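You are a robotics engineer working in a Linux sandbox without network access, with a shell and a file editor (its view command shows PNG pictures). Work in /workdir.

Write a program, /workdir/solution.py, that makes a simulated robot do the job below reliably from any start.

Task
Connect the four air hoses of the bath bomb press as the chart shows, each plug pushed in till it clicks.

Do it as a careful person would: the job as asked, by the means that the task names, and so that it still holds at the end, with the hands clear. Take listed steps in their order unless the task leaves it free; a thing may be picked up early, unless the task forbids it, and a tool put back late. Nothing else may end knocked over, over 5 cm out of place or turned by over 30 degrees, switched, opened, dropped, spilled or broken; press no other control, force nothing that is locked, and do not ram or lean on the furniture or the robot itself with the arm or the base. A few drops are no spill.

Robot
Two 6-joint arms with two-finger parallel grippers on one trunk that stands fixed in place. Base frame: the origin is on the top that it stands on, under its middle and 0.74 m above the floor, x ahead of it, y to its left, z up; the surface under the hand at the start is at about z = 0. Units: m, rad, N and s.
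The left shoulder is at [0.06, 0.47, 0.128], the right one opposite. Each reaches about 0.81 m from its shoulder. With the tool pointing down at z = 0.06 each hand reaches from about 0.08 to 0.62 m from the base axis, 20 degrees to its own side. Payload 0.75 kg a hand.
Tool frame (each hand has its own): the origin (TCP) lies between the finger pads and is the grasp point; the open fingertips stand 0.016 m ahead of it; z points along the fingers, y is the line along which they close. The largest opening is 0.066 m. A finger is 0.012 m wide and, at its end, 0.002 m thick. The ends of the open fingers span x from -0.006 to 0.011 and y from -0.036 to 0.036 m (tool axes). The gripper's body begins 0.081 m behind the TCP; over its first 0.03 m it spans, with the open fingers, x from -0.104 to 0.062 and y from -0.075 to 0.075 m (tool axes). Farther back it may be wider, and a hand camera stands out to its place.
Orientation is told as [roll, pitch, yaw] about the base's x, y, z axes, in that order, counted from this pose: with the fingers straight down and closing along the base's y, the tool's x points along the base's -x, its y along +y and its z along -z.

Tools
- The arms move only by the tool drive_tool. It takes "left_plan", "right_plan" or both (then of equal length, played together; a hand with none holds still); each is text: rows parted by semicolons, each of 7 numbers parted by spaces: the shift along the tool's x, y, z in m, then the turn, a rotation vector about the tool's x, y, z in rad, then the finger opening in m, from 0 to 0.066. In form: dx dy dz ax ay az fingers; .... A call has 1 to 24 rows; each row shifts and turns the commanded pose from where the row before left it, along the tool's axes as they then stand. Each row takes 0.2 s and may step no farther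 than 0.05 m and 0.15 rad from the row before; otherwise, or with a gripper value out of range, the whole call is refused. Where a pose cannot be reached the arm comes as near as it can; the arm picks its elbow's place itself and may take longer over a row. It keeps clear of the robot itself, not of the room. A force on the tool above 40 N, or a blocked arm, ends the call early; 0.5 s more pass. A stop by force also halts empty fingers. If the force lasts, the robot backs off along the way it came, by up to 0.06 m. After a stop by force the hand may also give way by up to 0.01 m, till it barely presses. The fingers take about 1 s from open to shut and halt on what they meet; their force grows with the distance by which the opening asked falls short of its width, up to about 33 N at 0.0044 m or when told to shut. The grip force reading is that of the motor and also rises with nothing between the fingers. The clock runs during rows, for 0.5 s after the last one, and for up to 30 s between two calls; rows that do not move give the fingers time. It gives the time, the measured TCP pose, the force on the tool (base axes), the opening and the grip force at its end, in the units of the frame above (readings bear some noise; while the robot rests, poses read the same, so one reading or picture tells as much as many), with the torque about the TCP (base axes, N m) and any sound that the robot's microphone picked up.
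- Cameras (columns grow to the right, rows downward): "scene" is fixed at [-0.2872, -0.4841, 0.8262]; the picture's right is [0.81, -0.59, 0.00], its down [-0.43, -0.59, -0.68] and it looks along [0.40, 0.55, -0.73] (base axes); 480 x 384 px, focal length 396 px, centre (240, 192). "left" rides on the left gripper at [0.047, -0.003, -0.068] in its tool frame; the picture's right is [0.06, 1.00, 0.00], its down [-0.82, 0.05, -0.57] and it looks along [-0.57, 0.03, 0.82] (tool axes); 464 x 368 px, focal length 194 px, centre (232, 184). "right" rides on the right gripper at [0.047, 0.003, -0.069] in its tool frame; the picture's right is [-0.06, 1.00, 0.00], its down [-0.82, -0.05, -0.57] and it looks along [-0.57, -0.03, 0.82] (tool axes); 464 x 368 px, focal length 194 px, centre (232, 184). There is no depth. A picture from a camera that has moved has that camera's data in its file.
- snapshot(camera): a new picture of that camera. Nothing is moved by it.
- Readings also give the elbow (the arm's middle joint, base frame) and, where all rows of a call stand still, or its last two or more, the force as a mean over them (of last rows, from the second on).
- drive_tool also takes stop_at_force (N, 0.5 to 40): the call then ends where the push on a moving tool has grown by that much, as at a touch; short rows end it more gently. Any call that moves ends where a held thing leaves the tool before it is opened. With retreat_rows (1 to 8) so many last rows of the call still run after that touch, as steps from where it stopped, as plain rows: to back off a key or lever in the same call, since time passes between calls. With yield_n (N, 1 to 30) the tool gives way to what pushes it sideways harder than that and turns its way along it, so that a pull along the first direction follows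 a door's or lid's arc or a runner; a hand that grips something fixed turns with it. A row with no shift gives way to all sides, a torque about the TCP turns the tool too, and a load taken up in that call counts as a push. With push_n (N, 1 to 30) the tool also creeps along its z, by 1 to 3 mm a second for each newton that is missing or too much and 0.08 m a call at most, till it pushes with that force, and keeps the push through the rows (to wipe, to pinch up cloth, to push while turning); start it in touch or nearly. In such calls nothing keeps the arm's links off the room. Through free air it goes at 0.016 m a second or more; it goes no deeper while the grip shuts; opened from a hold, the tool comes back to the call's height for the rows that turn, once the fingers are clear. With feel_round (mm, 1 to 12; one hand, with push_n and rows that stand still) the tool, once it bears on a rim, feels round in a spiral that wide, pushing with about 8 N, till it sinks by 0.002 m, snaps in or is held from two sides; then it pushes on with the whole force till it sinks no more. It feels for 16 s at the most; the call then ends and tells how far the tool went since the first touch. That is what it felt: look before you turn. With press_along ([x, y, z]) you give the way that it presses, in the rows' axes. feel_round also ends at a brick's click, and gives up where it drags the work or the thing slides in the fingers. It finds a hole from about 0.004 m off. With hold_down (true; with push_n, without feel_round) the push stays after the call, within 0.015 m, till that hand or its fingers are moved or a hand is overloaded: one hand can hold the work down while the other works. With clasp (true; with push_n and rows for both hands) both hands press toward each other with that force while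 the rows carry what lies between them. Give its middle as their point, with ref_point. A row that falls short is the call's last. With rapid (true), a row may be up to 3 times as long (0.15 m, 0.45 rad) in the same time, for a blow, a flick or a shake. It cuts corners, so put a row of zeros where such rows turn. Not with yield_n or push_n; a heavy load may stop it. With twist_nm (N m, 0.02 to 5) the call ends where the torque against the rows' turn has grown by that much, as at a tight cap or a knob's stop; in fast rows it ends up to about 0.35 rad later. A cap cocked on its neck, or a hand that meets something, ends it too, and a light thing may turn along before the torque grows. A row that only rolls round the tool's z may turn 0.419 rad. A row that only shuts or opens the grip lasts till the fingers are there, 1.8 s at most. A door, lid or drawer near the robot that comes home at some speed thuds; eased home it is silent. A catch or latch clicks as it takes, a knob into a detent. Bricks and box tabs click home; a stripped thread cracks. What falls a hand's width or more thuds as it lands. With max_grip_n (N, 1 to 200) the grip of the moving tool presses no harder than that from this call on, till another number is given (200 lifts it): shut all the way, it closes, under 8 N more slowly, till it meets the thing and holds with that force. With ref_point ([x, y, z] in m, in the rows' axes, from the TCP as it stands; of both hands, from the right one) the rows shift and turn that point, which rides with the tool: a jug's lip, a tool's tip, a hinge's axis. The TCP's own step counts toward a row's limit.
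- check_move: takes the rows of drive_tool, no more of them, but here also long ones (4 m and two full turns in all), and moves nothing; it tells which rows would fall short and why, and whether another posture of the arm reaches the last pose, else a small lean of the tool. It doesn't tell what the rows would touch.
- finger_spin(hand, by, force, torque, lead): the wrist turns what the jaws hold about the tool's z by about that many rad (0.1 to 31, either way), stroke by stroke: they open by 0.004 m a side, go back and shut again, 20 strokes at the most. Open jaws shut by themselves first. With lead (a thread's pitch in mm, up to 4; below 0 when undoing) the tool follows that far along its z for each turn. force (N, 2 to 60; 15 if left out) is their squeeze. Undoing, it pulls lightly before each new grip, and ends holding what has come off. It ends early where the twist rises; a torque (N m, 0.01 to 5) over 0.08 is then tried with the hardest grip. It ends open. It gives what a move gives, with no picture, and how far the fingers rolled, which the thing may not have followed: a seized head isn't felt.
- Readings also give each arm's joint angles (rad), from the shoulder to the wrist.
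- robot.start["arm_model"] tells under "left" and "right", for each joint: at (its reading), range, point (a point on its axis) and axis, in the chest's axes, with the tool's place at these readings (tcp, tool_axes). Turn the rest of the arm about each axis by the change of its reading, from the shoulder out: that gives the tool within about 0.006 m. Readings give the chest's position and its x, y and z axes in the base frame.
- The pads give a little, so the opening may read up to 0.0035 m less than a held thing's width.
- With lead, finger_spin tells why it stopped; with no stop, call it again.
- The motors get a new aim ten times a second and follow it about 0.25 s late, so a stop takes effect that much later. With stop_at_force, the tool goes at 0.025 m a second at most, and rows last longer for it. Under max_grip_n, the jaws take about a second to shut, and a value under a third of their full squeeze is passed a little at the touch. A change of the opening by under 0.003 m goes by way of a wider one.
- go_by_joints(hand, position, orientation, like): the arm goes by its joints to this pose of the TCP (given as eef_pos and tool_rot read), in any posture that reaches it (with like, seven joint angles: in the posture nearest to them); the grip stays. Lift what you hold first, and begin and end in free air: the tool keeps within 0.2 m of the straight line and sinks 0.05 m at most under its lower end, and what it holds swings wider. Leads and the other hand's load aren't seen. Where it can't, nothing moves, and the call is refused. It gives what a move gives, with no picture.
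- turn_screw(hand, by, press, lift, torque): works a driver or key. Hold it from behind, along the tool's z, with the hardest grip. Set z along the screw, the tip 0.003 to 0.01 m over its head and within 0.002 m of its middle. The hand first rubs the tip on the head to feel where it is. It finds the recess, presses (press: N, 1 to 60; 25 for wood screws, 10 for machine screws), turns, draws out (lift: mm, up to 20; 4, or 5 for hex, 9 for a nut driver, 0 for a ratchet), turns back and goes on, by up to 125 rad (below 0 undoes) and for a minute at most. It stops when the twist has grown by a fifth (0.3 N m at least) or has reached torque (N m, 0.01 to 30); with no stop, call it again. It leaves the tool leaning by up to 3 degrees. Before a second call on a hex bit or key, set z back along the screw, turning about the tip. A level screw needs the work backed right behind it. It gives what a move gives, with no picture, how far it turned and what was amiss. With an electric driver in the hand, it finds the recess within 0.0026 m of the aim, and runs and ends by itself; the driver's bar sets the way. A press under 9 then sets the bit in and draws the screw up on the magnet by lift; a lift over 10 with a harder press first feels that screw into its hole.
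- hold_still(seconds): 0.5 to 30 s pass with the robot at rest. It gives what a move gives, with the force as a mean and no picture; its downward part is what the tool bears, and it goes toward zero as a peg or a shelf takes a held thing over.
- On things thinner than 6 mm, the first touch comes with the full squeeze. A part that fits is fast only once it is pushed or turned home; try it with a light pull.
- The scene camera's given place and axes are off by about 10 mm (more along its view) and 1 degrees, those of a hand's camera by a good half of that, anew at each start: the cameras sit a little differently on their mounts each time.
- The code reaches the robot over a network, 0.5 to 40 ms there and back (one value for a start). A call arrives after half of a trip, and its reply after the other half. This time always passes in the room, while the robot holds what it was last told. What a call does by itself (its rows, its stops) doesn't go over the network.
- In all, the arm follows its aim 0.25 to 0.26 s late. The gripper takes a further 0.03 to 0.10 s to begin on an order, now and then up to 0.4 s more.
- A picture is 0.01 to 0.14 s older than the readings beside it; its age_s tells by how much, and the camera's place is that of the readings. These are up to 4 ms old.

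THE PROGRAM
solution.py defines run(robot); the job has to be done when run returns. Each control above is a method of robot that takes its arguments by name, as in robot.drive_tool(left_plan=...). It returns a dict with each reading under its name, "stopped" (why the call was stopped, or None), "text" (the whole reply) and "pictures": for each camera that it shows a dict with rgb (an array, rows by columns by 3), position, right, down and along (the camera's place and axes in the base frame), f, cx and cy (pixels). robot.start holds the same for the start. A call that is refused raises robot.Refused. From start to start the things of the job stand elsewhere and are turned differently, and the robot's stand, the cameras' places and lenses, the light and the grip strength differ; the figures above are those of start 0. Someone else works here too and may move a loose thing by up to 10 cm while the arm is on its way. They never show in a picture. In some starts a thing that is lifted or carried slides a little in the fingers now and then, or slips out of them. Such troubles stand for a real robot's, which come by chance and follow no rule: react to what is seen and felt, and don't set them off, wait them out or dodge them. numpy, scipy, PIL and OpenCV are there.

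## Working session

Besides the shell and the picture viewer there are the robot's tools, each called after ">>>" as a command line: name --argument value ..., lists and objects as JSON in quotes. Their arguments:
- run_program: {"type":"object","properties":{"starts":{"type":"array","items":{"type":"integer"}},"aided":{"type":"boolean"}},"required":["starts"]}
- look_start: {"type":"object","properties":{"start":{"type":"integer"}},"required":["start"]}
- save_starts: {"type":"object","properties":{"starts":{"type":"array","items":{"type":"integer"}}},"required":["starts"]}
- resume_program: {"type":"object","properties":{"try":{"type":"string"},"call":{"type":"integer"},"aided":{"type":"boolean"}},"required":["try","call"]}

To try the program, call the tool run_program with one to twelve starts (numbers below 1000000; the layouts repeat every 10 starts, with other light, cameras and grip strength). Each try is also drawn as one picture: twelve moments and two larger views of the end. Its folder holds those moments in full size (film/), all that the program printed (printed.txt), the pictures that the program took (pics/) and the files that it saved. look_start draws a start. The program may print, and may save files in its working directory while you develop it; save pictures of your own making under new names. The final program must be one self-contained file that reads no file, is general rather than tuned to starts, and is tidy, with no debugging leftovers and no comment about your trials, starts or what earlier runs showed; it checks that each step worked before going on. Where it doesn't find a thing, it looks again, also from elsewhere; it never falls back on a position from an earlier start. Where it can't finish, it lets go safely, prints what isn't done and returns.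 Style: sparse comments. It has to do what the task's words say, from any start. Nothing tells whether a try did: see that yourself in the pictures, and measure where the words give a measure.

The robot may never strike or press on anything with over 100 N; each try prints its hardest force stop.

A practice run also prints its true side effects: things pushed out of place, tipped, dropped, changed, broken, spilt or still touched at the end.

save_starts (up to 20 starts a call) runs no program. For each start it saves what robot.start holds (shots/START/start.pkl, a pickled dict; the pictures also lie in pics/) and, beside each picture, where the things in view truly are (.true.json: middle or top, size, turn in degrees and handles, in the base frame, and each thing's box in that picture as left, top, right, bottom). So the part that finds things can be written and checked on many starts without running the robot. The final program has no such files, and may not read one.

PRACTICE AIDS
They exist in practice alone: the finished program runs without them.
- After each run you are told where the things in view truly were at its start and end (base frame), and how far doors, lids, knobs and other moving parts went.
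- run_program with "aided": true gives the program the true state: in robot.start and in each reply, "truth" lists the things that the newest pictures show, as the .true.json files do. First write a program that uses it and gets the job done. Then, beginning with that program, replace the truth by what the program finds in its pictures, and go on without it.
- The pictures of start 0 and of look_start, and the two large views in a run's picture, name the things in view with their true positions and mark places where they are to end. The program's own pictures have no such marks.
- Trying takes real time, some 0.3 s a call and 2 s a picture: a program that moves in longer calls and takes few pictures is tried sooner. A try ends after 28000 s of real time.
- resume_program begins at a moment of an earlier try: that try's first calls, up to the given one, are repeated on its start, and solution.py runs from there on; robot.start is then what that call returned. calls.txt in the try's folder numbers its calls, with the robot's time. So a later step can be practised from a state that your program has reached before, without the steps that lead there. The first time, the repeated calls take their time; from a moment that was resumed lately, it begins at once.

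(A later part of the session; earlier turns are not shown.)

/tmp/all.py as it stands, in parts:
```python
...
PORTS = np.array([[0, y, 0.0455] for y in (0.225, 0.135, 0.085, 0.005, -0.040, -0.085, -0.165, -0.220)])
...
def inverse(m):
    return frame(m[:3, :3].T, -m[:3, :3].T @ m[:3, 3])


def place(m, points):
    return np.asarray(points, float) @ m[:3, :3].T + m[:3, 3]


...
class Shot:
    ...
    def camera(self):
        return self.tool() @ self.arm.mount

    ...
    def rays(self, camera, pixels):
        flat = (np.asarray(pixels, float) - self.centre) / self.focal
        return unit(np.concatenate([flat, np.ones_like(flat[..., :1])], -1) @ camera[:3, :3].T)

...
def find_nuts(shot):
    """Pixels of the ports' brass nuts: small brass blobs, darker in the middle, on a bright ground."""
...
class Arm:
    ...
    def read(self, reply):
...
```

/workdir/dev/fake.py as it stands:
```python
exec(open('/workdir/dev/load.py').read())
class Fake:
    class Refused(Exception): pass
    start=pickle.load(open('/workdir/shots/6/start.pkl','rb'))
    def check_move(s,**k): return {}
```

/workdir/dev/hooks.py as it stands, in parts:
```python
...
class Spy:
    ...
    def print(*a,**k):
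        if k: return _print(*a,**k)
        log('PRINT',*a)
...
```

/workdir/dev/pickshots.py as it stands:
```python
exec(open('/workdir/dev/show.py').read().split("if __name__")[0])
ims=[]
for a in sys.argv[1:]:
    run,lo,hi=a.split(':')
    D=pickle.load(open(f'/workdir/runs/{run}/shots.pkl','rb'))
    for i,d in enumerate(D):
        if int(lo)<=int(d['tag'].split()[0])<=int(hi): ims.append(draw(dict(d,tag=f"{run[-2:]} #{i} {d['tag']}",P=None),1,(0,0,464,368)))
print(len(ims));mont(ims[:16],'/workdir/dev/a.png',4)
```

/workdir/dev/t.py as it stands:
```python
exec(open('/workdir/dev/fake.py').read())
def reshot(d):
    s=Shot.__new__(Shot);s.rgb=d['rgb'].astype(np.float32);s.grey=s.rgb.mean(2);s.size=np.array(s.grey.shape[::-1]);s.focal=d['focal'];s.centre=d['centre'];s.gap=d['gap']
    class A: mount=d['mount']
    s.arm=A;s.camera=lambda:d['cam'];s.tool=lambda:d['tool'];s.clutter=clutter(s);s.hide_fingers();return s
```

>>> run_program --starts '[206,316,426,536,646,200,203,208,209,310]'

```text
start 206: the program ran to its end; ended at 548 s after 404 calls; force stops 0; side effects: none; picture: runs/033_start206/film.png
truly, at the start (base frame, m): black air hose middle [0.139, 0.051, 0.005]; black hose plug middle [0.155, 0.169, 0.007], turned -15.0 degrees; black hose plug middle [0.193, 0.159, 0.007], turned -15.0 degrees; yellow air hose middle [0.175, -0.038, 0.006]; yellow hose plug middle [0.204, 0.076, 0.007], turned -22.0 degrees; yellow hose plug middle [0.241, 0.061, 0.007], turned -22.0 degrees; red air hose middle [0.134, 0.01, 0.004]; red hose plug middle [0.101, 0.156, 0.007], turned 21.0 degrees; blue air hose middle [0.197, -0.298, 0.003]; blue hose plug middle [0.091, -0.296, 0.007], turned 80.0 degrees; blue hose plug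 middle [0.1, -0.254, 0.007], turned 78.0 degrees; kitchen roll middle [0.434, 0.49, 0.115], turned 110.0 degrees; bath bomb press middle [0.411, 0.084, 0.144], turned -93.0 degrees
truly, at the end (base frame, m): black air hose middle [0.241, 0.211, 0.021]; black hose plug middle [0.324, 0.314, 0.045], turned -92.0 degrees; black hose plug middle [0.319, 0.225, 0.045], turned -92.0 degrees; yellow air hose middle [0.23, 0.084, 0.02]; yellow hose plug middle [0.316, 0.175, 0.045], turned -93.0 degrees; yellow hose plug middle [0.31, 0.095, 0.045], turned -93.0 degrees; red air hose middle [0.167, -0.05, 0.017]; red hose plug middle [0.309, 0.05, 0.045], turned 89.0 degrees; red hose plug middle [0.298, -0.13, 0.045], turned 86.0 degrees; blue air hose middle [0.205, -0.037, 0.023]; blue hose plug middle [0.306, 0.005, 0.045], turned -94.0 degrees; blue hose plug middle [0.301, -0.075, 0.045], turned -94.0 degrees; kitchen roll middle [0.434, 0.49, 0.115], turned 110.0 degrees; bath bomb press middle [0.411, 0.084, 0.144], turned -93.0 degrees; box lid middle [0.444, 0.64, 0.057], turned -95.0 degrees; gift box middle [0.444, 0.64, 0.029], turned -95.0 degrees
seated 8 cpu 31

start 316: the program ran to its end; ended at 592 s after 425 calls; force stops 0; side effects: none; picture: runs/033_start316/film.png
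truly, at the start (base frame, m): black air hose middle [0.139, 0.051, 0.005]; black hose plug middle [0.155, 0.169, 0.007], turned -15.0 degrees; black hose plug middle [0.193, 0.159, 0.007], turned -15.0 degrees; yellow air hose middle [0.175, -0.038, 0.006]; yellow hose plug middle [0.204, 0.076, 0.007], turned -22.0 degrees; yellow hose plug middle [0.241, 0.061, 0.007], turned -22.0 degrees; red air hose middle [0.134, 0.01, 0.004]; red hose plug middle [0.063, 0.142, 0.007], turned 22.0 degrees; red hose plug middle [0.101, 0.156, 0.007], turned 21.0 degrees; blue air hose middle [0.197, -0.298, 0.003]; blue hose plug middle [0.091, -0.296, 0.007], turned 80.0 degrees; blue hose plug middle [0.1, -0.254, 0.007], turned 78.0 degrees; bath bomb press middle [0.411, 0.084, 0.144], turned -93.0 degrees; kitchen roll middle [0.434, 0.49, 0.115], turned 110.0 degrees
truly, at the end (base frame, m): black air hose middle [0.24, 0.211, 0.021]; black hose plug middle [0.323, 0.314, 0.045], turned -92.0 degrees; black hose plug middle [0.319, 0.225, 0.045], turned -92.0 degrees; yellow air hose middle [0.223, 0.09, 0.021]; yellow hose plug middle [0.315, 0.175, 0.045], turned -93.0 degrees; yellow hose plug middle [0.311, 0.095, 0.045], turned -93.0 degrees; red air hose middle [0.173, -0.066, 0.016]; red hose plug middle [0.309, 0.05, 0.045], turned 86.0 degrees; red hose plug middle [0.298, -0.13, 0.045], turned 87.0 degrees; blue air hose middle [0.205, -0.039, 0.025]; blue hose plug middle [0.306, 0.005, 0.046], turned -93.0 degrees; blue hose plug middle [0.3, -0.075, 0.045], turned -94.0 degrees; kitchen roll middle [0.434, 0.49, 0.115], turned 110.0 degrees; bath bomb press middle [0.411, 0.084, 0.144], turned -93.0 degrees; box lid middle [0.444, 0.64, 0.057],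 turned -95.0 degrees; gift box middle [0.444, 0.64, 0.029], turned -95.0 degrees
seated 8 cpu 33

start 426: the program ran to its end; ended at 536 s after 399 calls; force stops 0; side effects: none; picture: runs/033_start426/film.png
truly, at the start (base frame, m): black air hose middle [0.139, 0.051, 0.005]; black hose plug middle [0.155, 0.169, 0.007], turned -15.0 degrees; black hose plug middle [0.193, 0.159, 0.007], turned -15.0 degrees; yellow air hose middle [0.175, -0.038, 0.006]; yellow hose plug middle [0.204, 0.076, 0.007], turned -22.0 degrees; yellow hose plug middle [0.241, 0.061, 0.007], turned -22.0 degrees; red air hose middle [0.134, 0.01, 0.004]; red hose plug middle [0.063, 0.142, 0.007], turned 22.0 degrees; red hose plug middle [0.101, 0.156, 0.007], turned 21.0 degrees; blue air hose middle [0.197, -0.298, 0.003]; blue hose plug middle [0.091, -0.296, 0.007], turned 80.0 degrees; blue hose plug middle [0.1, -0.254, 0.007], turned 78.0 degrees; kitchen roll middle [0.434, 0.49, 0.115], turned 110.0 degrees; bath bomb press middle [0.411, 0.084, 0.144], turned -93.0 degrees
truly, at the end (base frame, m): black air hose middle [0.233, 0.218, 0.021]; black hose plug middle [0.324, 0.314, 0.045], turned -92.0 degrees; black hose plug middle [0.319, 0.225, 0.045], turned -92.0 degrees; yellow air hose middle [0.235, 0.079, 0.022]; yellow hose plug middle [0.316, 0.175, 0.045], turned -93.0 degrees; yellow hose plug middle [0.311, 0.095, 0.045], turned -93.0 degrees; red air hose middle [0.168, -0.029, 0.016]; red hose plug middle [0.309, 0.05, 0.045], turned 88.0 degrees; red hose plug middle [0.298, -0.13, 0.045], turned -93.0 degrees; blue air hose middle [0.205, -0.038, 0.022]; blue hose plug middle [0.306, 0.005, 0.045], turned -94.0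 degrees; blue hose plug middle [0.301, -0.075, 0.045], turned -94.0 degrees; kitchen roll middle [0.434, 0.49, 0.115], turned 110.0 degrees; bath bomb press middle [0.411, 0.084, 0.144], turned -93.0 degrees; box lid middle [0.444, 0.64, 0.057], turned -95.0 degrees; gift box middle [0.444, 0.64, 0.029], turned -95.0 degrees
seated 8 cpu 29

start 536: the program ran to its end; ended at 515 s after 392 calls; force stops 0; side effects: none; picture: runs/033_start536/film.png
truly, at the start (base frame, m): black air hose middle [0.139, 0.051, 0.005]; black hose plug middle [0.155, 0.169, 0.007], turned -15.0 degrees; black hose plug middle [0.193, 0.159, 0.007], turned -15.0 degrees; yellow air hose middle [0.175, -0.038, 0.006]; yellow hose plug middle [0.204, 0.076, 0.007], turned -22.0 degrees; yellow hose plug middle [0.241, 0.061, 0.007], turned -22.0 degrees; red air hose middle [0.134, 0.01, 0.004]; red hose plug middle [0.101, 0.156, 0.007], turned 21.0 degrees; blue air hose middle [0.197, -0.298, 0.003]; blue hose plug middle [0.091, -0.296, 0.007], turned 80.0 degrees; blue hose plug middle [0.1, -0.254, 0.007], turned 78.0 degrees; kitchen roll middle [0.434, 0.49, 0.115], turned 110.0 degrees; box lid middle [0.444, 0.64, 0.057], turned -95.0 degrees; bath bomb press middle [0.411, 0.084, 0.144], turned -93.0 degrees; gift box middle [0.444, 0.64, 0.029], turned -95.0 degrees
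truly, at the end (base frame, m): black air hose middle [0.237, 0.214, 0.021]; black hose plug middle [0.324, 0.314, 0.045], turned -92.0 degrees; black hose plug middle [0.318, 0.225, 0.045], turned -92.0 degrees; yellow air hose middle [0.248, 0.077, 0.021]; yellow hose plug middle [0.315, 0.175, 0.045], turned -93.0 degrees; yellow hose plug middle [0.311, 0.095, 0.045], turned -92.0 degrees; red air hose middle [0.236, -0.033, 0.021]; red hose plug middle [0.308, 0.05, 0.045], turned 84.0 degrees; red hose plug middle [0.298, -0.129, 0.045], turned -95.0 degrees; blue air hose middle [0.208, -0.047, 0.023]; blue hose plug middle [0.306, 0.005, 0.046], turned -95.0 degrees; blue hose plug middle [0.301, -0.075, 0.045], turned -94.0 degrees; kitchen roll middle [0.434, 0.49, 0.115], turned 110.0 degrees; bath bomb press middle [0.411, 0.084, 0.144], turned -93.0 degrees; box lid middle [0.444, 0.64, 0.057], turned -95.0 degrees; gift box middle [0.444, 0.64, 0.029], turned -95.0 degrees
seated 8 cpu 28

start 646: the program ran to its end; ended at 6573 s after 5116 calls; force stops 2, the hardest at 52 N; side effects: none; picture: runs/033_start646/film.png
truly, at the start (base frame, m): black air hose middle [0.139, 0.051, 0.005]; black hose plug middle [0.154, 0.169, 0.007], turned -15.0 degrees; black hose plug middle [0.193, 0.159, 0.007], turned -15.0 degrees; yellow air hose middle [0.175, -0.038, 0.006]; yellow hose plug middle [0.204, 0.076, 0.007], turned -22.0 degrees; yellow hose plug middle [0.241, 0.061, 0.007], turned -22.0 degrees; red air hose middle [0.134, 0.01, 0.004]; red hose plug middle [0.063, 0.142, 0.007], turned 22.0 degrees; red hose plug middle [0.101, 0.156, 0.007], turned 21.0 degrees; blue air hose middle [0.197, -0.298, 0.003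]; blue hose plug middle [0.091, -0.296, 0.007], turned 80.0 degrees; blue hose plug middle [0.1, -0.254, 0.007], turned 78.0 degrees; bath bomb press middle [0.411, 0.084, 0.144], turned -93.0 degrees; kitchen roll middle [0.434, 0.49, 0.115], turned 110.0 degrees; box lid middle [0.444, 0.64, 0.057], turned -95.0 degrees; gift box middle [0.444, 0.64, 0.029], turned -95.0 degrees
truly, at the end (base frame, m): black air hose middle [0.228, 0.204, 0.021]; black hose plug middle [0.312, 0.216, 0.045], turned -89.0 degrees; yellow air hose middle [0.174, -0.011, 0.019]; yellow hose plug middle [0.176, -0.029, 0.009], turned -4.0 degrees; yellow hose plug middle [0.236, 0.068, 0.008], turned 68.0 degrees; red air hose middle [0.223, -0.046, 0.018]; red hose plug middle [0.299, -0.139, 0.045], turned -91.0 degrees; red hose plug middle [0.224, -0.053, 0.008], turned 93.0 degrees; blue air hose middle [0.224, -0.105, 0.018]; blue hose plug middle [0.213, -0.156, 0.008], turned 6.0 degrees; blue hose plug middle [0.243, -0.077, 0.008], turned 85.0 degrees; kitchen roll middle [0.434, 0.49, 0.115], turned 110.0 degrees; bath bomb press middle [0.407, 0.078, 0.144], turned -92.0 degrees; box lid middle [0.444, 0.64, 0.057], turned -95.0 degrees; gift box middle [0.444, 0.64, 0.029], turned -95.0 degrees
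seated 0 cpu 454

start 200: the program ran to its end; ended at 636 s after 480 calls; force stops 0; side effects: none; picture: runs/033_start200/film.png
truly, at the start (base frame, m): black air hose middle [0.102, -0.077, 0.005]; black hose plug middle [0.078, 0.042, 0.007], turned 1.0 degrees; black hose plug middle [0.119, 0.042, 0.007], turned 0.0 degrees; yellow air hose middle [0.154, -0.113, 0.004]; yellow hose plug middle [0.157, 0.005, 0.007], turned -8.0 degrees; yellow hose plug middle [0.196, -0.002, 0.007], turned -8.0 degrees; red air hose middle [0.119, -0.015, 0.004]; red hose plug middle [0.11, 0.134, 0.007], turned -2.0 degrees; red hose plug middle [0.15, 0.132, 0.007], turned -2.0 degrees; blue air hose middle [0.155, -0.278, 0.003]; blue hose plug middle [0.055, -0.313, 0.008], turned 102.0 degrees; blue hose plug middle [0.049, -0.272, 0.007], turned 98.0 degrees; bath bomb press middle [0.355, 0.013, 0.144], turned -89.0 degrees; kitchen roll middle [0.384, 0.44, 0.115], turned 110.0 degrees
truly, at the end (base frame, m): black air hose middle [0.216, 0.217, 0.017]; black hose plug middle [0.25, 0.236, 0.045], turned 94.0 degrees; black hose plug middle [0.252, 0.146, 0.045], turned -89.0 degrees; yellow air hose middle [0.159, 0.014, 0.019]; yellow hose plug middle [0.253, 0.096, 0.045], turned -88.0 degrees; yellow hose plug middle [0.255, 0.016, 0.045], turned -88.0 degrees; red air hose middle [0.143, -0.15, 0.021]; red hose plug middle [0.256, -0.028, 0.045], turned -88.0 degrees; red hose plug middle [0.258, -0.208, 0.045], turned -90.0 degrees; blue air hose middle [0.158, -0.12, 0.023]; blue hose plug middle [0.257, -0.073, 0.045], turned -89.0 degrees; blue hose plug middle [0.258, -0.153, 0.045], turned -90.0 degrees; kitchen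 roll middle [0.384, 0.44, 0.115], turned 110.0 degrees; bath bomb press middle [0.355, 0.013, 0.144], turned -89.0 degrees
seated 8 cpu 33

start 203: the program ran to its end; ended at 578 s after 417 calls; force stops 0; side effects: none; picture: runs/033_start203/film.png
truly, at the start (base frame, m): black air hose middle [0.207, 0.107, 0.003]; black hose plug middle [0.162, 0.221, 0.007], turned 11.0 degrees; black hose plug middle [0.202, 0.226, 0.007], turned 12.0 degrees; yellow air hose middle [0.222, -0.08, 0.007]; yellow hose plug middle [0.177, 0.033, 0.008], turned 20.0 degrees; yellow hose plug middle [0.219, 0.034, 0.009], turned 1.0 degrees; red air hose middle [0.159, 0.028, 0.003]; red hose plug middle [0.072, 0.148, 0.007], turned 32.0 degrees; red hose plug middle [0.106, 0.169, 0.007], turned 32.0 degrees; blue air hose middle [0.183, -0.297, 0.003]; blue hose plug middle [0.102, -0.228, 0.007], turned 63.0 degrees; bath bomb press middle [0.379, 0.07, 0.144], turned -86.0 degrees; kitchen roll middle [0.434, 0.49, 0.115], turned 110.0 degrees
truly, at the end (base frame, m): black air hose middle [0.184, 0.185, 0.018]; black hose plug middle [0.262, 0.286, 0.045], turned -84.0 degrees; black hose plug middle [0.27, 0.197, 0.045], turned -81.0 degrees; yellow air hose middle [0.237, 0.062, 0.017]; yellow hose plug middle [0.28, 0.067, 0.045], turned -85.0 degrees; yellow hose plug middle [0.274, 0.147, 0.045], turned -85.0 degrees; red air hose middle [0.181, -0.129, 0.014]; red hose plug middle [0.283, 0.022, 0.045], turned -87.0 degrees; red hose plug middle [0.295, -0.157, 0.045], turned -85.0 degrees; blue air hose middle [0.21, -0.073, 0.023]; blue hose plug middle [0.284, -0.023, 0.045], turned -86.0 degrees; blue hose plug middle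 [0.292, -0.102, 0.045], turned -86.0 degrees; kitchen roll middle [0.434, 0.49, 0.115], turned 110.0 degrees; bath bomb press middle [0.379, 0.07, 0.144], turned -86.0 degrees; box lid middle [0.444, 0.64, 0.057], turned -95.0 degrees; gift box middle [0.444, 0.64, 0.029], turned -95.0 degrees
seated 8 cpu 29

start 208: the program ran to its end; ended at 719 s after 549 calls; force stops 1, the hardest at 47 N; side effects: none; picture: runs/033_start208/film.png
truly, at the start (base frame, m): black air hose middle [0.132, 0.041, 0.003]; black hose plug middle [0.105, 0.158, 0.007], turned 5.0 degrees; black hose plug middle [0.144, 0.161, 0.007], turned 5.0 degrees; yellow air hose middle [0.168, 0.09, 0.007]; yellow hose plug middle [0.197, 0.205, 0.007], turned -26.0 degrees; yellow hose plug middle [0.233, 0.188, 0.007], turned -26.0 degrees; red air hose middle [0.082, -0.092, 0.003]; red hose plug middle [0.059, 0.056, 0.007], turned 1.0 degrees; red hose plug middle [0.099, 0.057, 0.007], turned 1.0 degrees; blue air hose middle [0.156, -0.276, 0.003]; blue hose plug middle [0.055, -0.257, 0.007], turned 73.0 degrees; blue hose plug middle [0.057, -0.241, 0.007], turned 78.0 degrees; bath bomb press middle [0.38, 0.045, 0.144], turned -92.0 degrees; kitchen roll middle [0.434, 0.49, 0.115], turned 110.0 degrees
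truly, at the end (base frame, m): black air hose middle [0.23, 0.181, 0.021]; black hose plug middle [0.287, 0.273, 0.045], turned 89.0 degrees; black hose plug middle [0.284, 0.183, 0.045], turned -92.0 degrees; yellow air hose middle [0.174, 0.073, 0.021]; yellow hose plug middle [0.283, 0.133, 0.045], turned -91.0 degrees; yellow hose plug middle [0.28, 0.053, 0.045], turned -91.0 degrees; red air hose middle [0.137, -0.084, 0.016]; red hose plug middle [0.279, 0.008, 0.045], turned -102.0 degrees; red hose plug middle [0.273, -0.171, 0.045], turned -87.0 degrees; blue air hose middle [0.177, -0.081, 0.024]; blue hose plug middle [0.278, -0.036, 0.045], turned -92.0 degrees; blue hose plug middle [0.275, -0.116, 0.045], turned -92.0 degrees; kitchen roll middle [0.434, 0.49, 0.115], turned 110.0 degrees; bath bomb press middle [0.38, 0.045, 0.144], turned -92.0 degrees; box lid middle [0.444, 0.64, 0.057], turned -95.0 degrees; gift box middle [0.444, 0.64, 0.029], turned -95.0 degrees
seated 8 cpu 37

start 209: the program ran to its end; ended at 485 s after 371 calls; force stops 0; side effects: none; picture: runs/033_start209/film.png
truly, at the start (base frame, m): black air hose middle [0.213, 0.048, 0.005]; black hose plug middle [0.163, 0.157, 0.007], turned 15.0 degrees; black hose plug middle [0.201, 0.167, 0.007], turned 15.0 degrees; yellow air hose middle [0.214, -0.094, 0.003]; yellow hose plug middle [0.187, 0.021, 0.007], turned 5.0 degrees; yellow hose plug middle [0.227, 0.024, 0.007], turned 4.0 degrees; red air hose middle [0.064, -0.074, 0.003]; red hose plug middle [0.064, 0.074, 0.007], turned -5.0 degrees; red hose plug middle [0.104, 0.071, 0.007], turned -5.0 degrees; blue air hose middle [0.208, -0.285, 0.003]; blue hose plug middle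 [0.102, -0.284, 0.007], turned 81.0 degrees; blue hose plug middle [0.11, -0.242, 0.007], turned 79.0 degrees; kitchen roll middle [0.434, 0.49, 0.115], turned 110.0 degrees; bath bomb press middle [0.371, 0.067, 0.144], turned -92.0 degrees
truly, at the end (base frame, m): black air hose middle [0.17, 0.231, 0.02]; black hose plug middle [0.28, 0.296, 0.045], turned -92.0 degrees; black hose plug middle [0.277, 0.206, 0.045], turned -92.0 degrees; yellow air hose middle [0.166, 0.097, 0.019]; yellow hose plug middle [0.275, 0.156, 0.045], turned -92.0 degrees; yellow hose plug middle [0.271, 0.076, 0.045], turned -91.0 degrees; red air hose middle [0.129, -0.056, 0.016]; red hose plug middle [0.27, 0.031, 0.045], turned -93.0 degrees; red hose plug middle [0.263, -0.148, 0.045], turned -90.0 degrees; blue air hose middle [0.167, -0.055, 0.024]; blue hose plug middle [0.268, -0.014, 0.046], turned -93.0 degrees; blue hose plug middle [0.265, -0.094, 0.045], turned -92.0 degrees; kitchen roll middle [0.434, 0.49, 0.115], turned 110.0 degrees; bath bomb press middle [0.371, 0.067, 0.144], turned -92.0 degrees; box lid middle [0.444, 0.64, 0.057], turned -95.0 degrees; gift box middle [0.444, 0.64, 0.029], turned -95.0 degrees
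seated 8 cpu 27

start 310: the program ran to its end; ended at 592 s after 458 calls; force stops 0; side effects: none; picture: runs/033_start310/film.png
truly, at the start (base frame, m): black air hose middle [0.102, -0.077, 0.005]; black hose plug middle [0.078, 0.042, 0.007], turned 1.0 degrees; black hose plug middle [0.119, 0.042, 0.007], turned 0.0 degrees; yellow air hose middle [0.154, -0.113, 0.004]; yellow hose plug middle [0.157, 0.005, 0.007], turned -8.0 degrees; yellow hose plug middle [0.196, -0.002, 0.007], turned -8.0 degrees; red air hose middle [0.119, -0.015, 0.004]; red hose plug middle [0.11, 0.134, 0.007], turned -2.0 degrees; red hose plug middle [0.15, 0.132, 0.007], turned -2.0 degrees; blue air hose middle [0.155, -0.278, 0.003]; bath bomb press middle [0.355, 0.013, 0.144], turned -89.0 degrees; kitchen roll middle [0.384, 0.44, 0.115], turned 110.0 degrees; box lid middle [0.394, 0.59, 0.057], turned -95.0 degrees; gift box middle [0.394, 0.59, 0.029], turned -95.0 degrees
truly, at the end (base frame, m): black air hose middle [0.221, 0.189, 0.02]; black hose plug middle [0.25, 0.237, 0.045], turned -88.0 degrees; black hose plug middle [0.252, 0.147, 0.045], turned -89.0 degrees; yellow air hose middle [0.184, 0.02, 0.026]; yellow hose plug middle [0.253, 0.096, 0.045], turned -86.0 degrees; yellow hose plug middle [0.255, 0.016, 0.045], turned -88.0 degrees; red air hose middle [0.208, -0.05, 0.031]; red hose plug middle [0.255, -0.029, 0.045], turned -87.0 degrees; red hose plug middle [0.259, -0.208, 0.045], turned 91.0 degrees; blue air hose middle [0.162, -0.13, 0.023]; blue hose plug middle [0.256, -0.073, 0.046], turned -91.0 degrees; blue hose plug middle [0.258, -0.153, 0.045], turned -90.0 degrees; kitchen roll middle [0.384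, 0.44, 0.115], turned 110.0 degrees; box lid middle [0.394, 0.59, 0.057], turned -95.0 degrees; gift box middle [0.394, 0.59, 0.029], turned -95.0 degrees; bath bomb press middle [0.355, 0.013, 0.144], turned -89.0 degrees
seated 8 cpu 29
```

```bash
cd /workdir && grep -v "creep\|bear\|guarded\|fit #\|  held\|at mouth\|room\|  short" runs/033_start646/log.txt | cut -c1-200 | head -150
```

```text
31 press (325.9 84.8 0.0 y-4 p0.0) [array([-0.1, -0.3,  0. ,  2.4, -1.7,  0.8]), array([-0.4,  0. ,  0.2, -1. ,  1.6, -0.4])] [array([-0.4,  0.7, -0.5]), array([-0.6, -0.1, -0.5])] {'black': ['0.97(15
35 find #14 black ['0.97(198.0 156.0 7.4 y75 p0.0)', '0.96(159.0 168.0 7.4 y75 p0.0)'] []
38   pinned None 19 (198.0 156.0 7.4 y75 p0.0)
38   pinned None 19 (159.0 168.0 7.4 y75 p0.0)
40 choose ('left', '(198.0 156.0 7.4 y75 p0.0)', 0, 1)
40 take left (198.0 156.0 7.4 y75 p0.0) 0 25 plug 2.6
49 pick (x6.5 y0.0 z12.2 tilt23.1 yaw-0.0) 0.0137 [ 0.2 -0.7  4.5]
52   port [ 0.7  0.3 -0.5]
63 HEARD snap
66   pushed True
66 insert True
66 PRINT black plug clicked into regulator IN
71 find #20 black ['1.00(156.0 174.0 7.4 y60 p0.0)'] []
74   pinned None 11 (156.0 174.0 7.4 y60 p0.0)
76 choose ('left', '(156.0 174.0 7.4 y60 p0.0)', 0, 0)
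76 take left (156.0 174.0 7.4 y60 p0.0) 0 25 plug 2.5
84 pick (x-0.3 y0.0 z15.9 tilt23.1 yaw0.0) 0.0135 [0.4 1.9 3.1]
87   port [ 0.6  0.2 -0.8]
100 HEARD snap
103   pushed True
103 insert True
103 PRINT black plug clicked into compressor OUT
108 find #26 yellow ['1.00(250.5 61.5 7.4 y45 p0.0)', '1.00(222.0 88.5 7.4 y30 p0.0)'] []
115   pinned None 20 (250.5 61.5 7.4 y45 p0.0)
115   pinned None 20 (222.0 88.5 7.4 y30 p0.0)
118 choose ('left', '(250.5 61.5 7.4 y45 p0.0)', 0, 3)
118 take left (250.5 61.5 7.4 y45 p0.0) 0 25 plug 2.5
128 pick (x3.9 y0.0 z15.9 tilt25.6 yaw-0.0) 0.0137 [-2.4  3.9  2.2]
131   port [ 0.7  0.  -0.3]
142 HEARD snap
145   pushed True
145 insert True
145 PRINT yellow plug clicked into valve P
150 find #33 yellow ['1.00(247.5 115.5 7.4 y38 p0.0)'] []
150   pinned None 23 (247.5 115.5 7.4 y38 p0.0)
152 choose ('left', '(247.5 115.5 7.4 y38 p0.0)', 0, 2)
152 take left (247.5 115.5 7.4 y38 p0.0) 0 25 plug 2.2
160 pick (x2.2 y-0.0 z13.7 tilt25.1 yaw-0.0) 0.0135 [ 1.5 -1.   5.1]
163   port [ 0.6 -0.  -0.3]
174 HEARD snap
177   pushed True
177 insert True
177 PRINT yellow plug clicked into regulator OUT
182 find #38 red ['0.97(99.0 172.5 7.4 y-158 p0.0)', '0.96(114.0 202.5 7.4 y128 p0.0)'] []
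188   pinned None 4 (99.0 172.5 7.4 y-158 p0.0)
188   pinned 7 16 (114.0 202.5 7.4 y128 p0.0)
188 DRAW OUT
191 take right (231.3 62.0 3.0 y116 p-0.0) 0 0 hose 0.2
193   hose #41 0.54 (215.0 54.2 3.0 y96 p-0.0)
196   hose #42 0.98 (221.0 54.8 3.0 y84 p-0.0)
206 pick None 0.0048 [-2.5 -6.7  9.2]
208 drawn True
212 find #43 red ['0.99(97.5 171.0 7.4 y-158 p0.0)', '0.94(114.0 201.0 7.4 y120 p0.0)'] []
218   pinned None 4 (97.5 171.0 7.4 y-158 p0.0)
218   pinned 6 23 (114.0 201.0 7.4 y120 p0.0)
218 DRAW OUT
221 take right (204.7 -6.5 3.0 y40 p-0.0) 180 0 hose 0.0
224   hose #46 0.74 (201.8 -3.1 3.0 y40 p-0.0)
227   hose #47 0.76 (202.3 -3.7 3.0 y40 p-0.0)
237 pick (x4.4 y-1.5 z13.9 tilt-0.3 yaw-0.0) 0.0016 [-2.1 -5.5  6.8]
239 set down (246.7 -199.3 16.6 y-140 p0.0) 0.0016
241 drawn True
251 find #50 red ['0.96(252.0 82.5 7.4 y105 p0.0)', '0.88(240.0 48.0 7.4 y120 p0.0)'] []
251   pinned None 20 (252.0 82.5 7.4 y105 p0.0)
251   pinned None 14 (240.0 48.0 7.4 y120 p0.0)
253 choose ('right', '(252.0 82.5 7.4 y105 p0.0)', -30, 7)
253 take right (252.0 82.5 7.4 y105 p0.0) -30 32 plug 5.4
263 pick (x2.9 y0.0 z11.7 tilt45.1 yaw0.0) 0.0137 [-0.9 -0.1  2.4]
267   port [ 0.1 -0.1 -0.4]
277 HEARD snap
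280   pushed True
280 insert True
280 PRINT red plug clicked into ram DOWN
295 find #58 red ['0.84(240.0 39.0 7.4 y142 p0.0)'] []
295   pinned 0 16 (240.0 39.0 7.4 y142 p0.0)
295 DRAW OUT
295 drawn False
295 choose None
295 LAY ASIDE
301 take left (240.0 39.0 7.4 y142 p0.0) 15 5 plug 2.1
311 pick (x4.1 y0.0 z12.6 tilt17.2 yaw-0.0) 0.0143 [ 2.2 -1.3  7.1]
313 set down (171.4 57.4 19.2 y146 p5.0) 0.0144
319 find #63 red ['1.00(189.0 64.5 7.4 y165 p0.0)'] []
322   pinned 0 23 (189.0 64.5 7.4 y165 p0.0)
322 DRAW OUT
325 take right (271.3 -89.1 3.0 y89 p-0.0) 0 0 hose 0.0
327   hose #65 0.99 (251.0 -88.7 3.0 y85 p-0.0)
330   hose #66 0.97 (260.0 -89.5 3.0 y89 p-0.0)
337 pick None 0.0 [-3.6 -2.4 14.2]
339 drawn True
342 find #67 red ['1.00(189.0 64.5 7.4 y165 p0.0)'] []
342   pinned 0 23 (189.0 64.5 7.4 y165 p0.0)
342 DRAW OUT
344 take right (166.6 -76.3 3.0 y-15 p-0.0) 0 0 hose 0.0
346   hose #68 0.87 (167.2 -74.1 3.0 y-15 p-0.0)
348   hose #69 0.87 (167.2 -74.1 3.0 y-15 p-0.0)
355 pick (x4.1 y-1.3 z13.6 tilt-0.3 yaw-0.2) 0.0018 [-2.2  0.1  9.8]
356 STOPPED stopped in row 8 (right hand): the force on the tool changed by as much as was asked; the commanded pose now lies on the row's line, as far along as the tool got
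356 PRINT red stuck: stopped in row 8 (right hand): the force on the tool changed by as much as was asked; the commanded pose now lies on the row's line, as far along as the tool got
360 STOPPED stopped in row 7 (right hand): the force on the tool passed its limit at 46 N (the readings are from after the stop); the commanded pose is now the measured one
360 PRINT red stuck: stopped in row 7 (right hand): the force on the tool passed its limit at 46 N (the readings are from after the stop); the commanded pose is now the measured one
361 STOPPED stopped in row 6 (right hand): the force on the tool passed its limit at 52 N (the readings are from after the stop); the commanded pose is now the measured one
361 PRINT red stuck: stopped in row 6 (right hand): the force on the tool passed its limit at 52 N (the readings are from after the stop); the commanded pose is now the measured one
364 find #70 red ['0.85(243.0 -21.0 7.4 y128 p0.0)'] []
364   pinned 0 10 (243.0 -21.0 7.4 y128 p0.0)
364 DRAW OUT
366 take right (272.5 -76.1 3.0 y108 p-0.0) 180 20 hose 5.2
368   hose #71 1.00 (266.1 -78.1 3.0 y88 p-0.0)
371   hose #72 1.00 (262.3 -78.0 3.0 y84 p-0.0)
380 pick None 0.0076 [-2.   0.1 12.6]
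382 drawn True
385 find #73 red ['0.94(238.5 -18.0 7.4 y128 p0.0)'] []
385   pinned 0 10 (238.5 -18.0 7.4 y128 p0.0)
385 DRAW OUT
385 drawn False
385 choose None
385 LAY ASIDE
392 take left (238.5 -18.0 7.4 y128 p0.0) 0 5 plug 3.5
404 pick (x6.7 y0.0 z14.8 tilt2.1 yaw-0.0) 0.0138 [ 2.6 -4.1 10.4]
408 set down (243.4 53.3 19.2 y86 p5.0) 0.0137
422 find #81 red ['0.80(252.0 46.5 7.4 y68 p0.0)'] []
425   pinned None 0 (252.0 46.5 7.4 y68 p0.0)
425 choose None
425 LAY ASIDE
432 take right (252.0 46.5 7.4 y68 p0.0) -30 25 plug 14.4
434 pick None 0.03 [0.4 1.6 3.5]
448 find #88 red ['0.81(252.0 48.0 7.4 y68 p0.0)'] []
451   pinned None 1 (252.0 48.0 7.4 y68 p0.0)
451 choose None
451 LAY ASIDE
457 take left (252.0 48.0 7.4 y68 p0.0) -30 25 plug 17.0
468 pick (x3.5 y0.0 z15.0 tilt7.2 yaw0.0) 0.0137 [-0.1 -1.4  4.4]
470 set down (172.1 54.0 20.8 y56 p25.0) 0.0137
476 find #94 blue ['1.00(90.0 -297.0 7.4 y165 p0.0)', '1.00(100.5 -255.0 7.4 y165 p0.0)'] []
482   pinned None 17 (90.0 -297.0 7.4 y165 p0.0)
482   pinned None 17 (100.5 -255.0 7.4 y165 p0.0)
484 choose ('right', '(100.5 -255.0 7.4 y165 p0.0)', 0, 6)
484 take right (100.5 -255.0 7.4 y165 p0.0) 0 32 plug 5.1
494 pick (x2.9 y-0.0 z13.9 tilt31.7 yaw0.0) 0.0137 [-0.6  1.3  3.2]
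499   port None
501   port None
504   port None
504 PRINT blue plug for ram UP: the port was not seen
507 set down (104.6 -256.1 20.9 y165 p32.0) 0.0137
513 checked 6 False
516 find #104 blue ['1.00(84.0 -297.0 7.4 y-165 p0.0)', '1.00(96.0 -255.0 7.4 y150 p0.0)'] []
516   pinned None 17 (84.0 -297.0 7.4 y-165 p0.0)
516   pinned None 16 (96.0 -255.0 7.4 y150 p0.0)
518 choose ('right', '(96.0 -255.0 7.4 y150 p0.0)', -10, 6)
518 take right (96.0 -255.0 7.4 y150 p0.0) -10 32 plug 5.2
```

View /workdir/runs/033_start646/film.png

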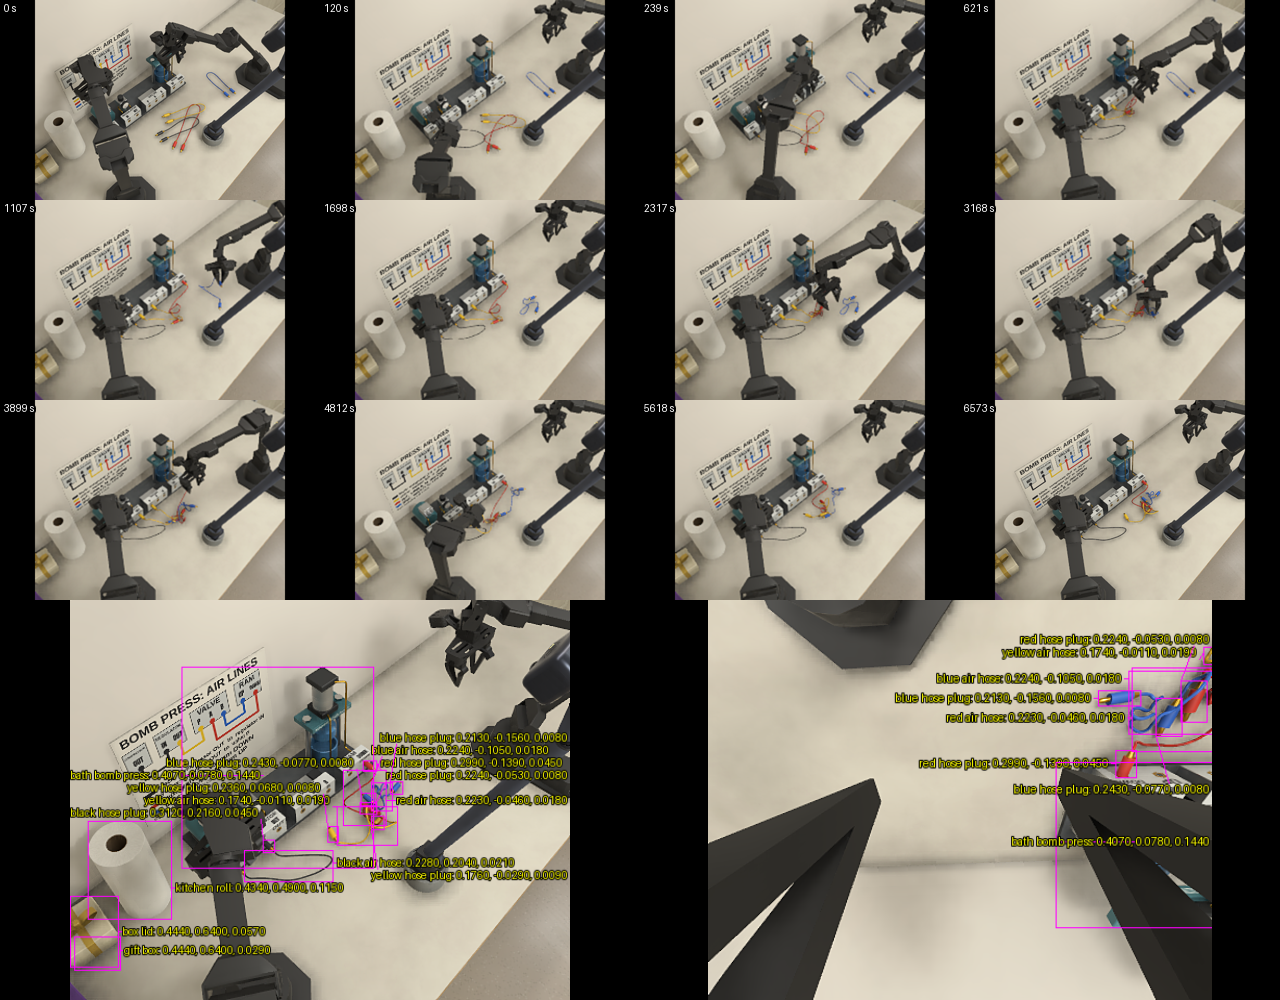

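```bash
cd /workdir && cat dev/seg.sh; bash dev/seg.sh 033_start646 339 366 230; python3 dev/pickshots.py 033_start646:319:385
```

```text
# seg.sh RUN from to
awk -v a=$2 -v b=$3 '$1>=a && $1<=b' /workdir/runs/$1/log.txt | grep -v -e "  short" | cut -c1-${4:-210}
339 drawn True
342 find #67 red ['1.00(189.0 64.5 7.4 y165 p0.0)'] []
342   pinned 0 23 (189.0 64.5 7.4 y165 p0.0)
342 DRAW OUT
344 take right (166.6 -76.3 3.0 y-15 p-0.0) 0 0 hose 0.0
346   hose #68 0.87 (167.2 -74.1 3.0 y-15 p-0.0)
347     creep [-1.2  0.8  0.5  0.4 -0.2  0. ] [1.2 0.7 2.1]
348   hose #69 0.87 (167.2 -74.1 3.0 y-15 p-0.0)
349     creep [ 0.5 -0.8 -0.5 -0.2  0.  -0.3] [-2.6 -7.2 -1. ]
349   room 0.00 [0. 0.] 20.0
352     creep [ 0.2  0.2  0.8 -0.3  0.1 -0.3] [-3.  -7.   0.1]
353     creep [ 1.1  1.4  0.5  0.4 -0.2 -0.2] [0.  1.1 2.5]
354     bear [-102.6   58.2  -39.1    7.1   41.4  -10.3] [-1.4 -3.6 10.3]
355 pick (x4.1 y-1.3 z13.6 tilt-0.3 yaw-0.2) 0.0018 [-2.2  0.1  9.8]
356     guarded 18 497.8 [[-0.1, -1.3, -2.6]]
356 STOPPED stopped in row 8 (right hand): the force on the tool changed by as much as was asked; the commanded pose now lies on the row's line, as far along as the tool got
356 PRINT red stuck: stopped in row 8 (right hand): the force on the tool changed by as much as was asked; the commanded pose now lies on the row's line, as far along as the tool got
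357     guarded 18 501.7 [[-0.3, 1.9, 1.8]]
360 STOPPED stopped in row 7 (right hand): the force on the tool passed its limit at 46 N (the readings are from after the stop); the commanded pose is now the measured one
360 PRINT red stuck: stopped in row 7 (right hand): the force on the tool passed its limit at 46 N (the readings are from after the stop); the commanded pose is now the measured one
361 STOPPED stopped in row 6 (right hand): the force on the tool passed its limit at 52 N (the readings are from after the stop); the commanded pose is now the measured one
361 PRINT red stuck: stopped in row 6 (right hand): the force on the tool passed its limit at 52 N (the readings are from after the stop); the commanded pose is now the measured one
364 find #70 red ['0.85(243.0 -21.0 7.4 y128 p0.0)'] []
364   pinned 0 10 (243.0 -21.0 7.4 y128 p0.0)
364 DRAW OUT
366 take right (272.5 -76.1 3.0 y108 p-0.0) 180 20 hose 5.2
11
```

View /workdir/dev/a.png

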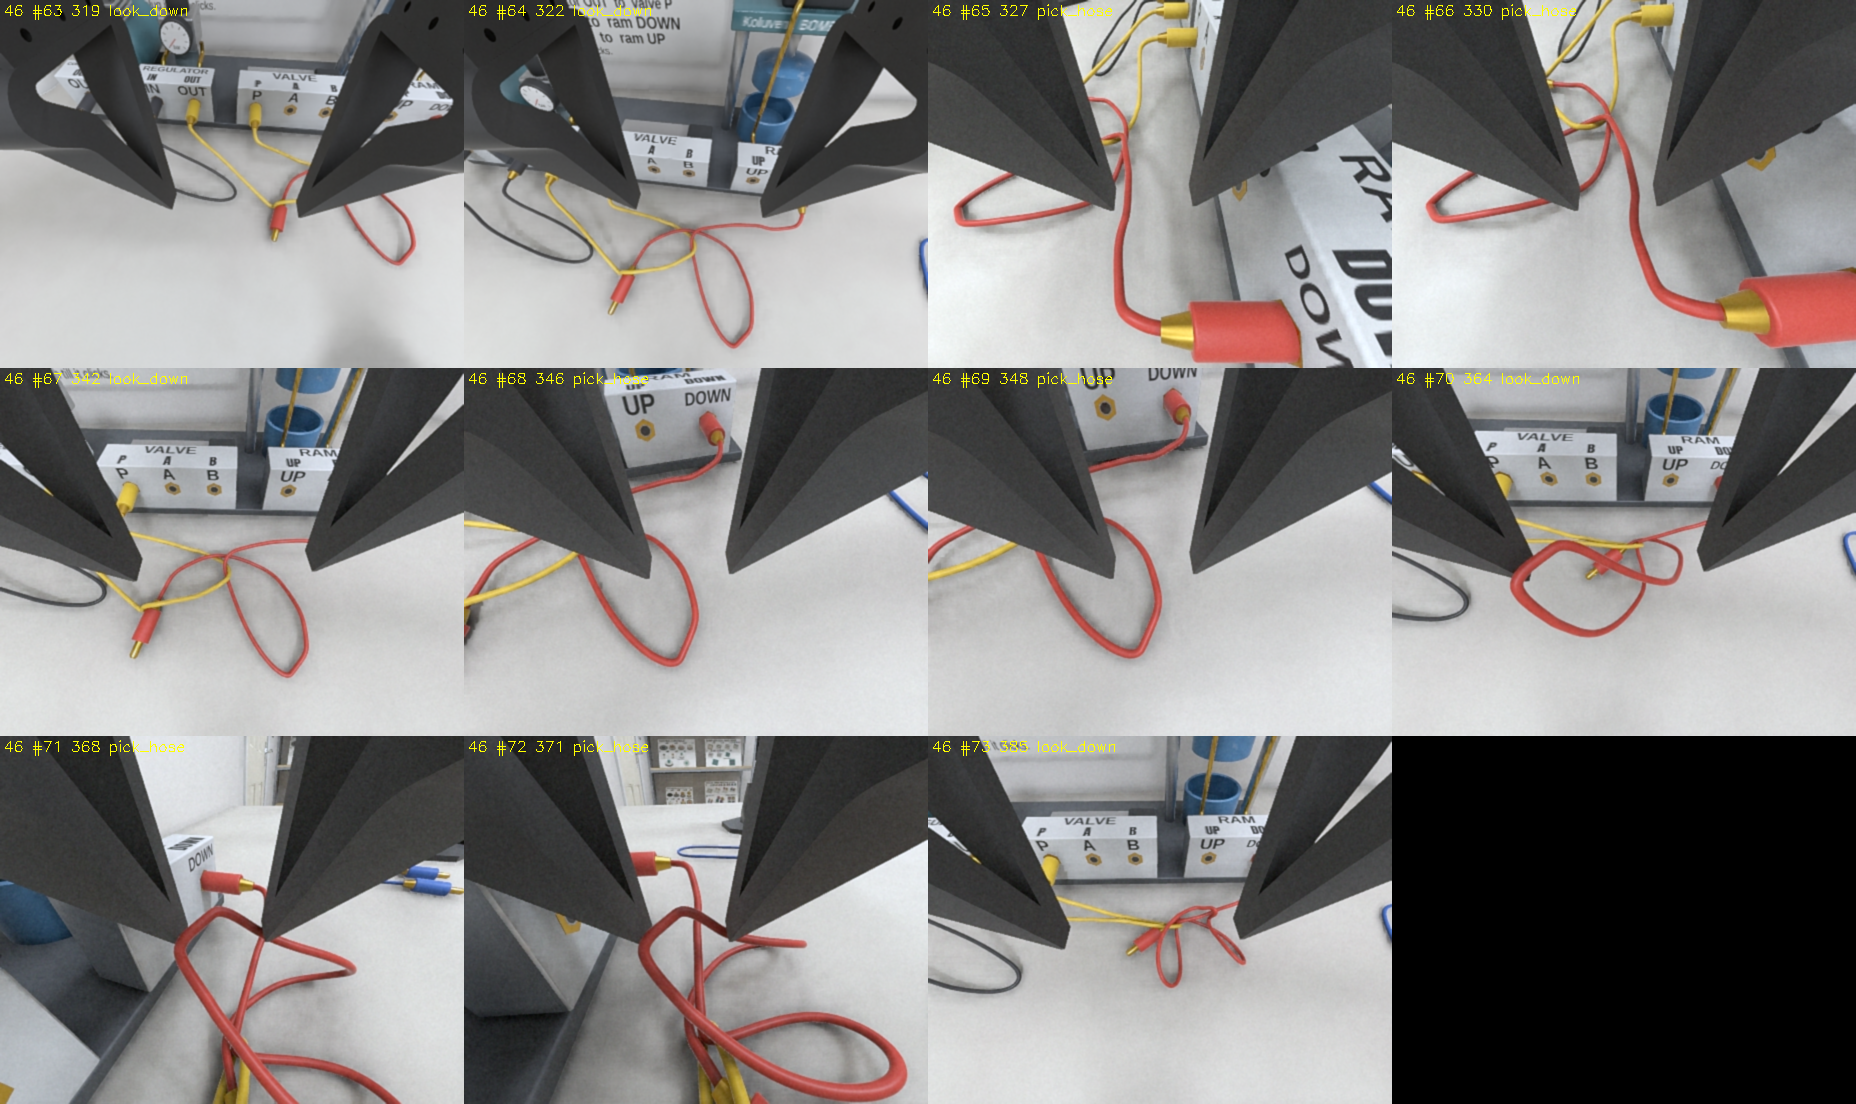

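```bash
cd /workdir && python3 - <<'E'
exec(open('/workdir/dev/t.py').read())
np.set_printoptions(precision=1,suppress=True)
SH=pickle.load(open('/workdir/runs/033_start646/shots.pkl','rb'))
for k in (58,63,64,67,70,73,81,94):
    d=SH[k];s=reshot(d);n=find_nuts(s);r=s.rays(s.camera(),n);c=s.camera()
    sp=c[:3,3]+r*(PORTS[0,2]-c[2,3])/r[:,2:]
    l=place(inverse(d['P']),sp)
    print(k,d['tag'],[ (l[i]-PORTS[np.abs(PORTS[:,1]-l[i,1]).argmin()])[:2]*1e3 for i in range(len(l))])
E
python3 dev/pickshots.py 033_start646:35:38 033_start646:71:74 033_start646:108:115 033_start646:150:150 033_start646:182:188 033_start646:251:251 033_start646:283:295
```

```text
58 295 look_down [array([1. , 0.3]), array([ 1.1, -0.2]), array([ 1. , -0.2])]
63 319 look_down [array([ 0.8, -0. ]), array([0.4, 1.1])]
64 322 look_down [array([ 1. , -0.2])]
67 342 look_down [array([0.4, 0.5]), array([0.3, 0.4]), array([0.3, 0.2])]
70 364 look_down [array([-2.3, -8.1]), array([-1. , -8.1]), array([ 0.9, -8.6])]
73 385 look_down [array([ 0.7, -8.5]), array([-1.1, -8.3]), array([-2.3, -8.2])]
81 422 look_down [array([-2.5, -8.7])]
94 476 look_down []
16
```

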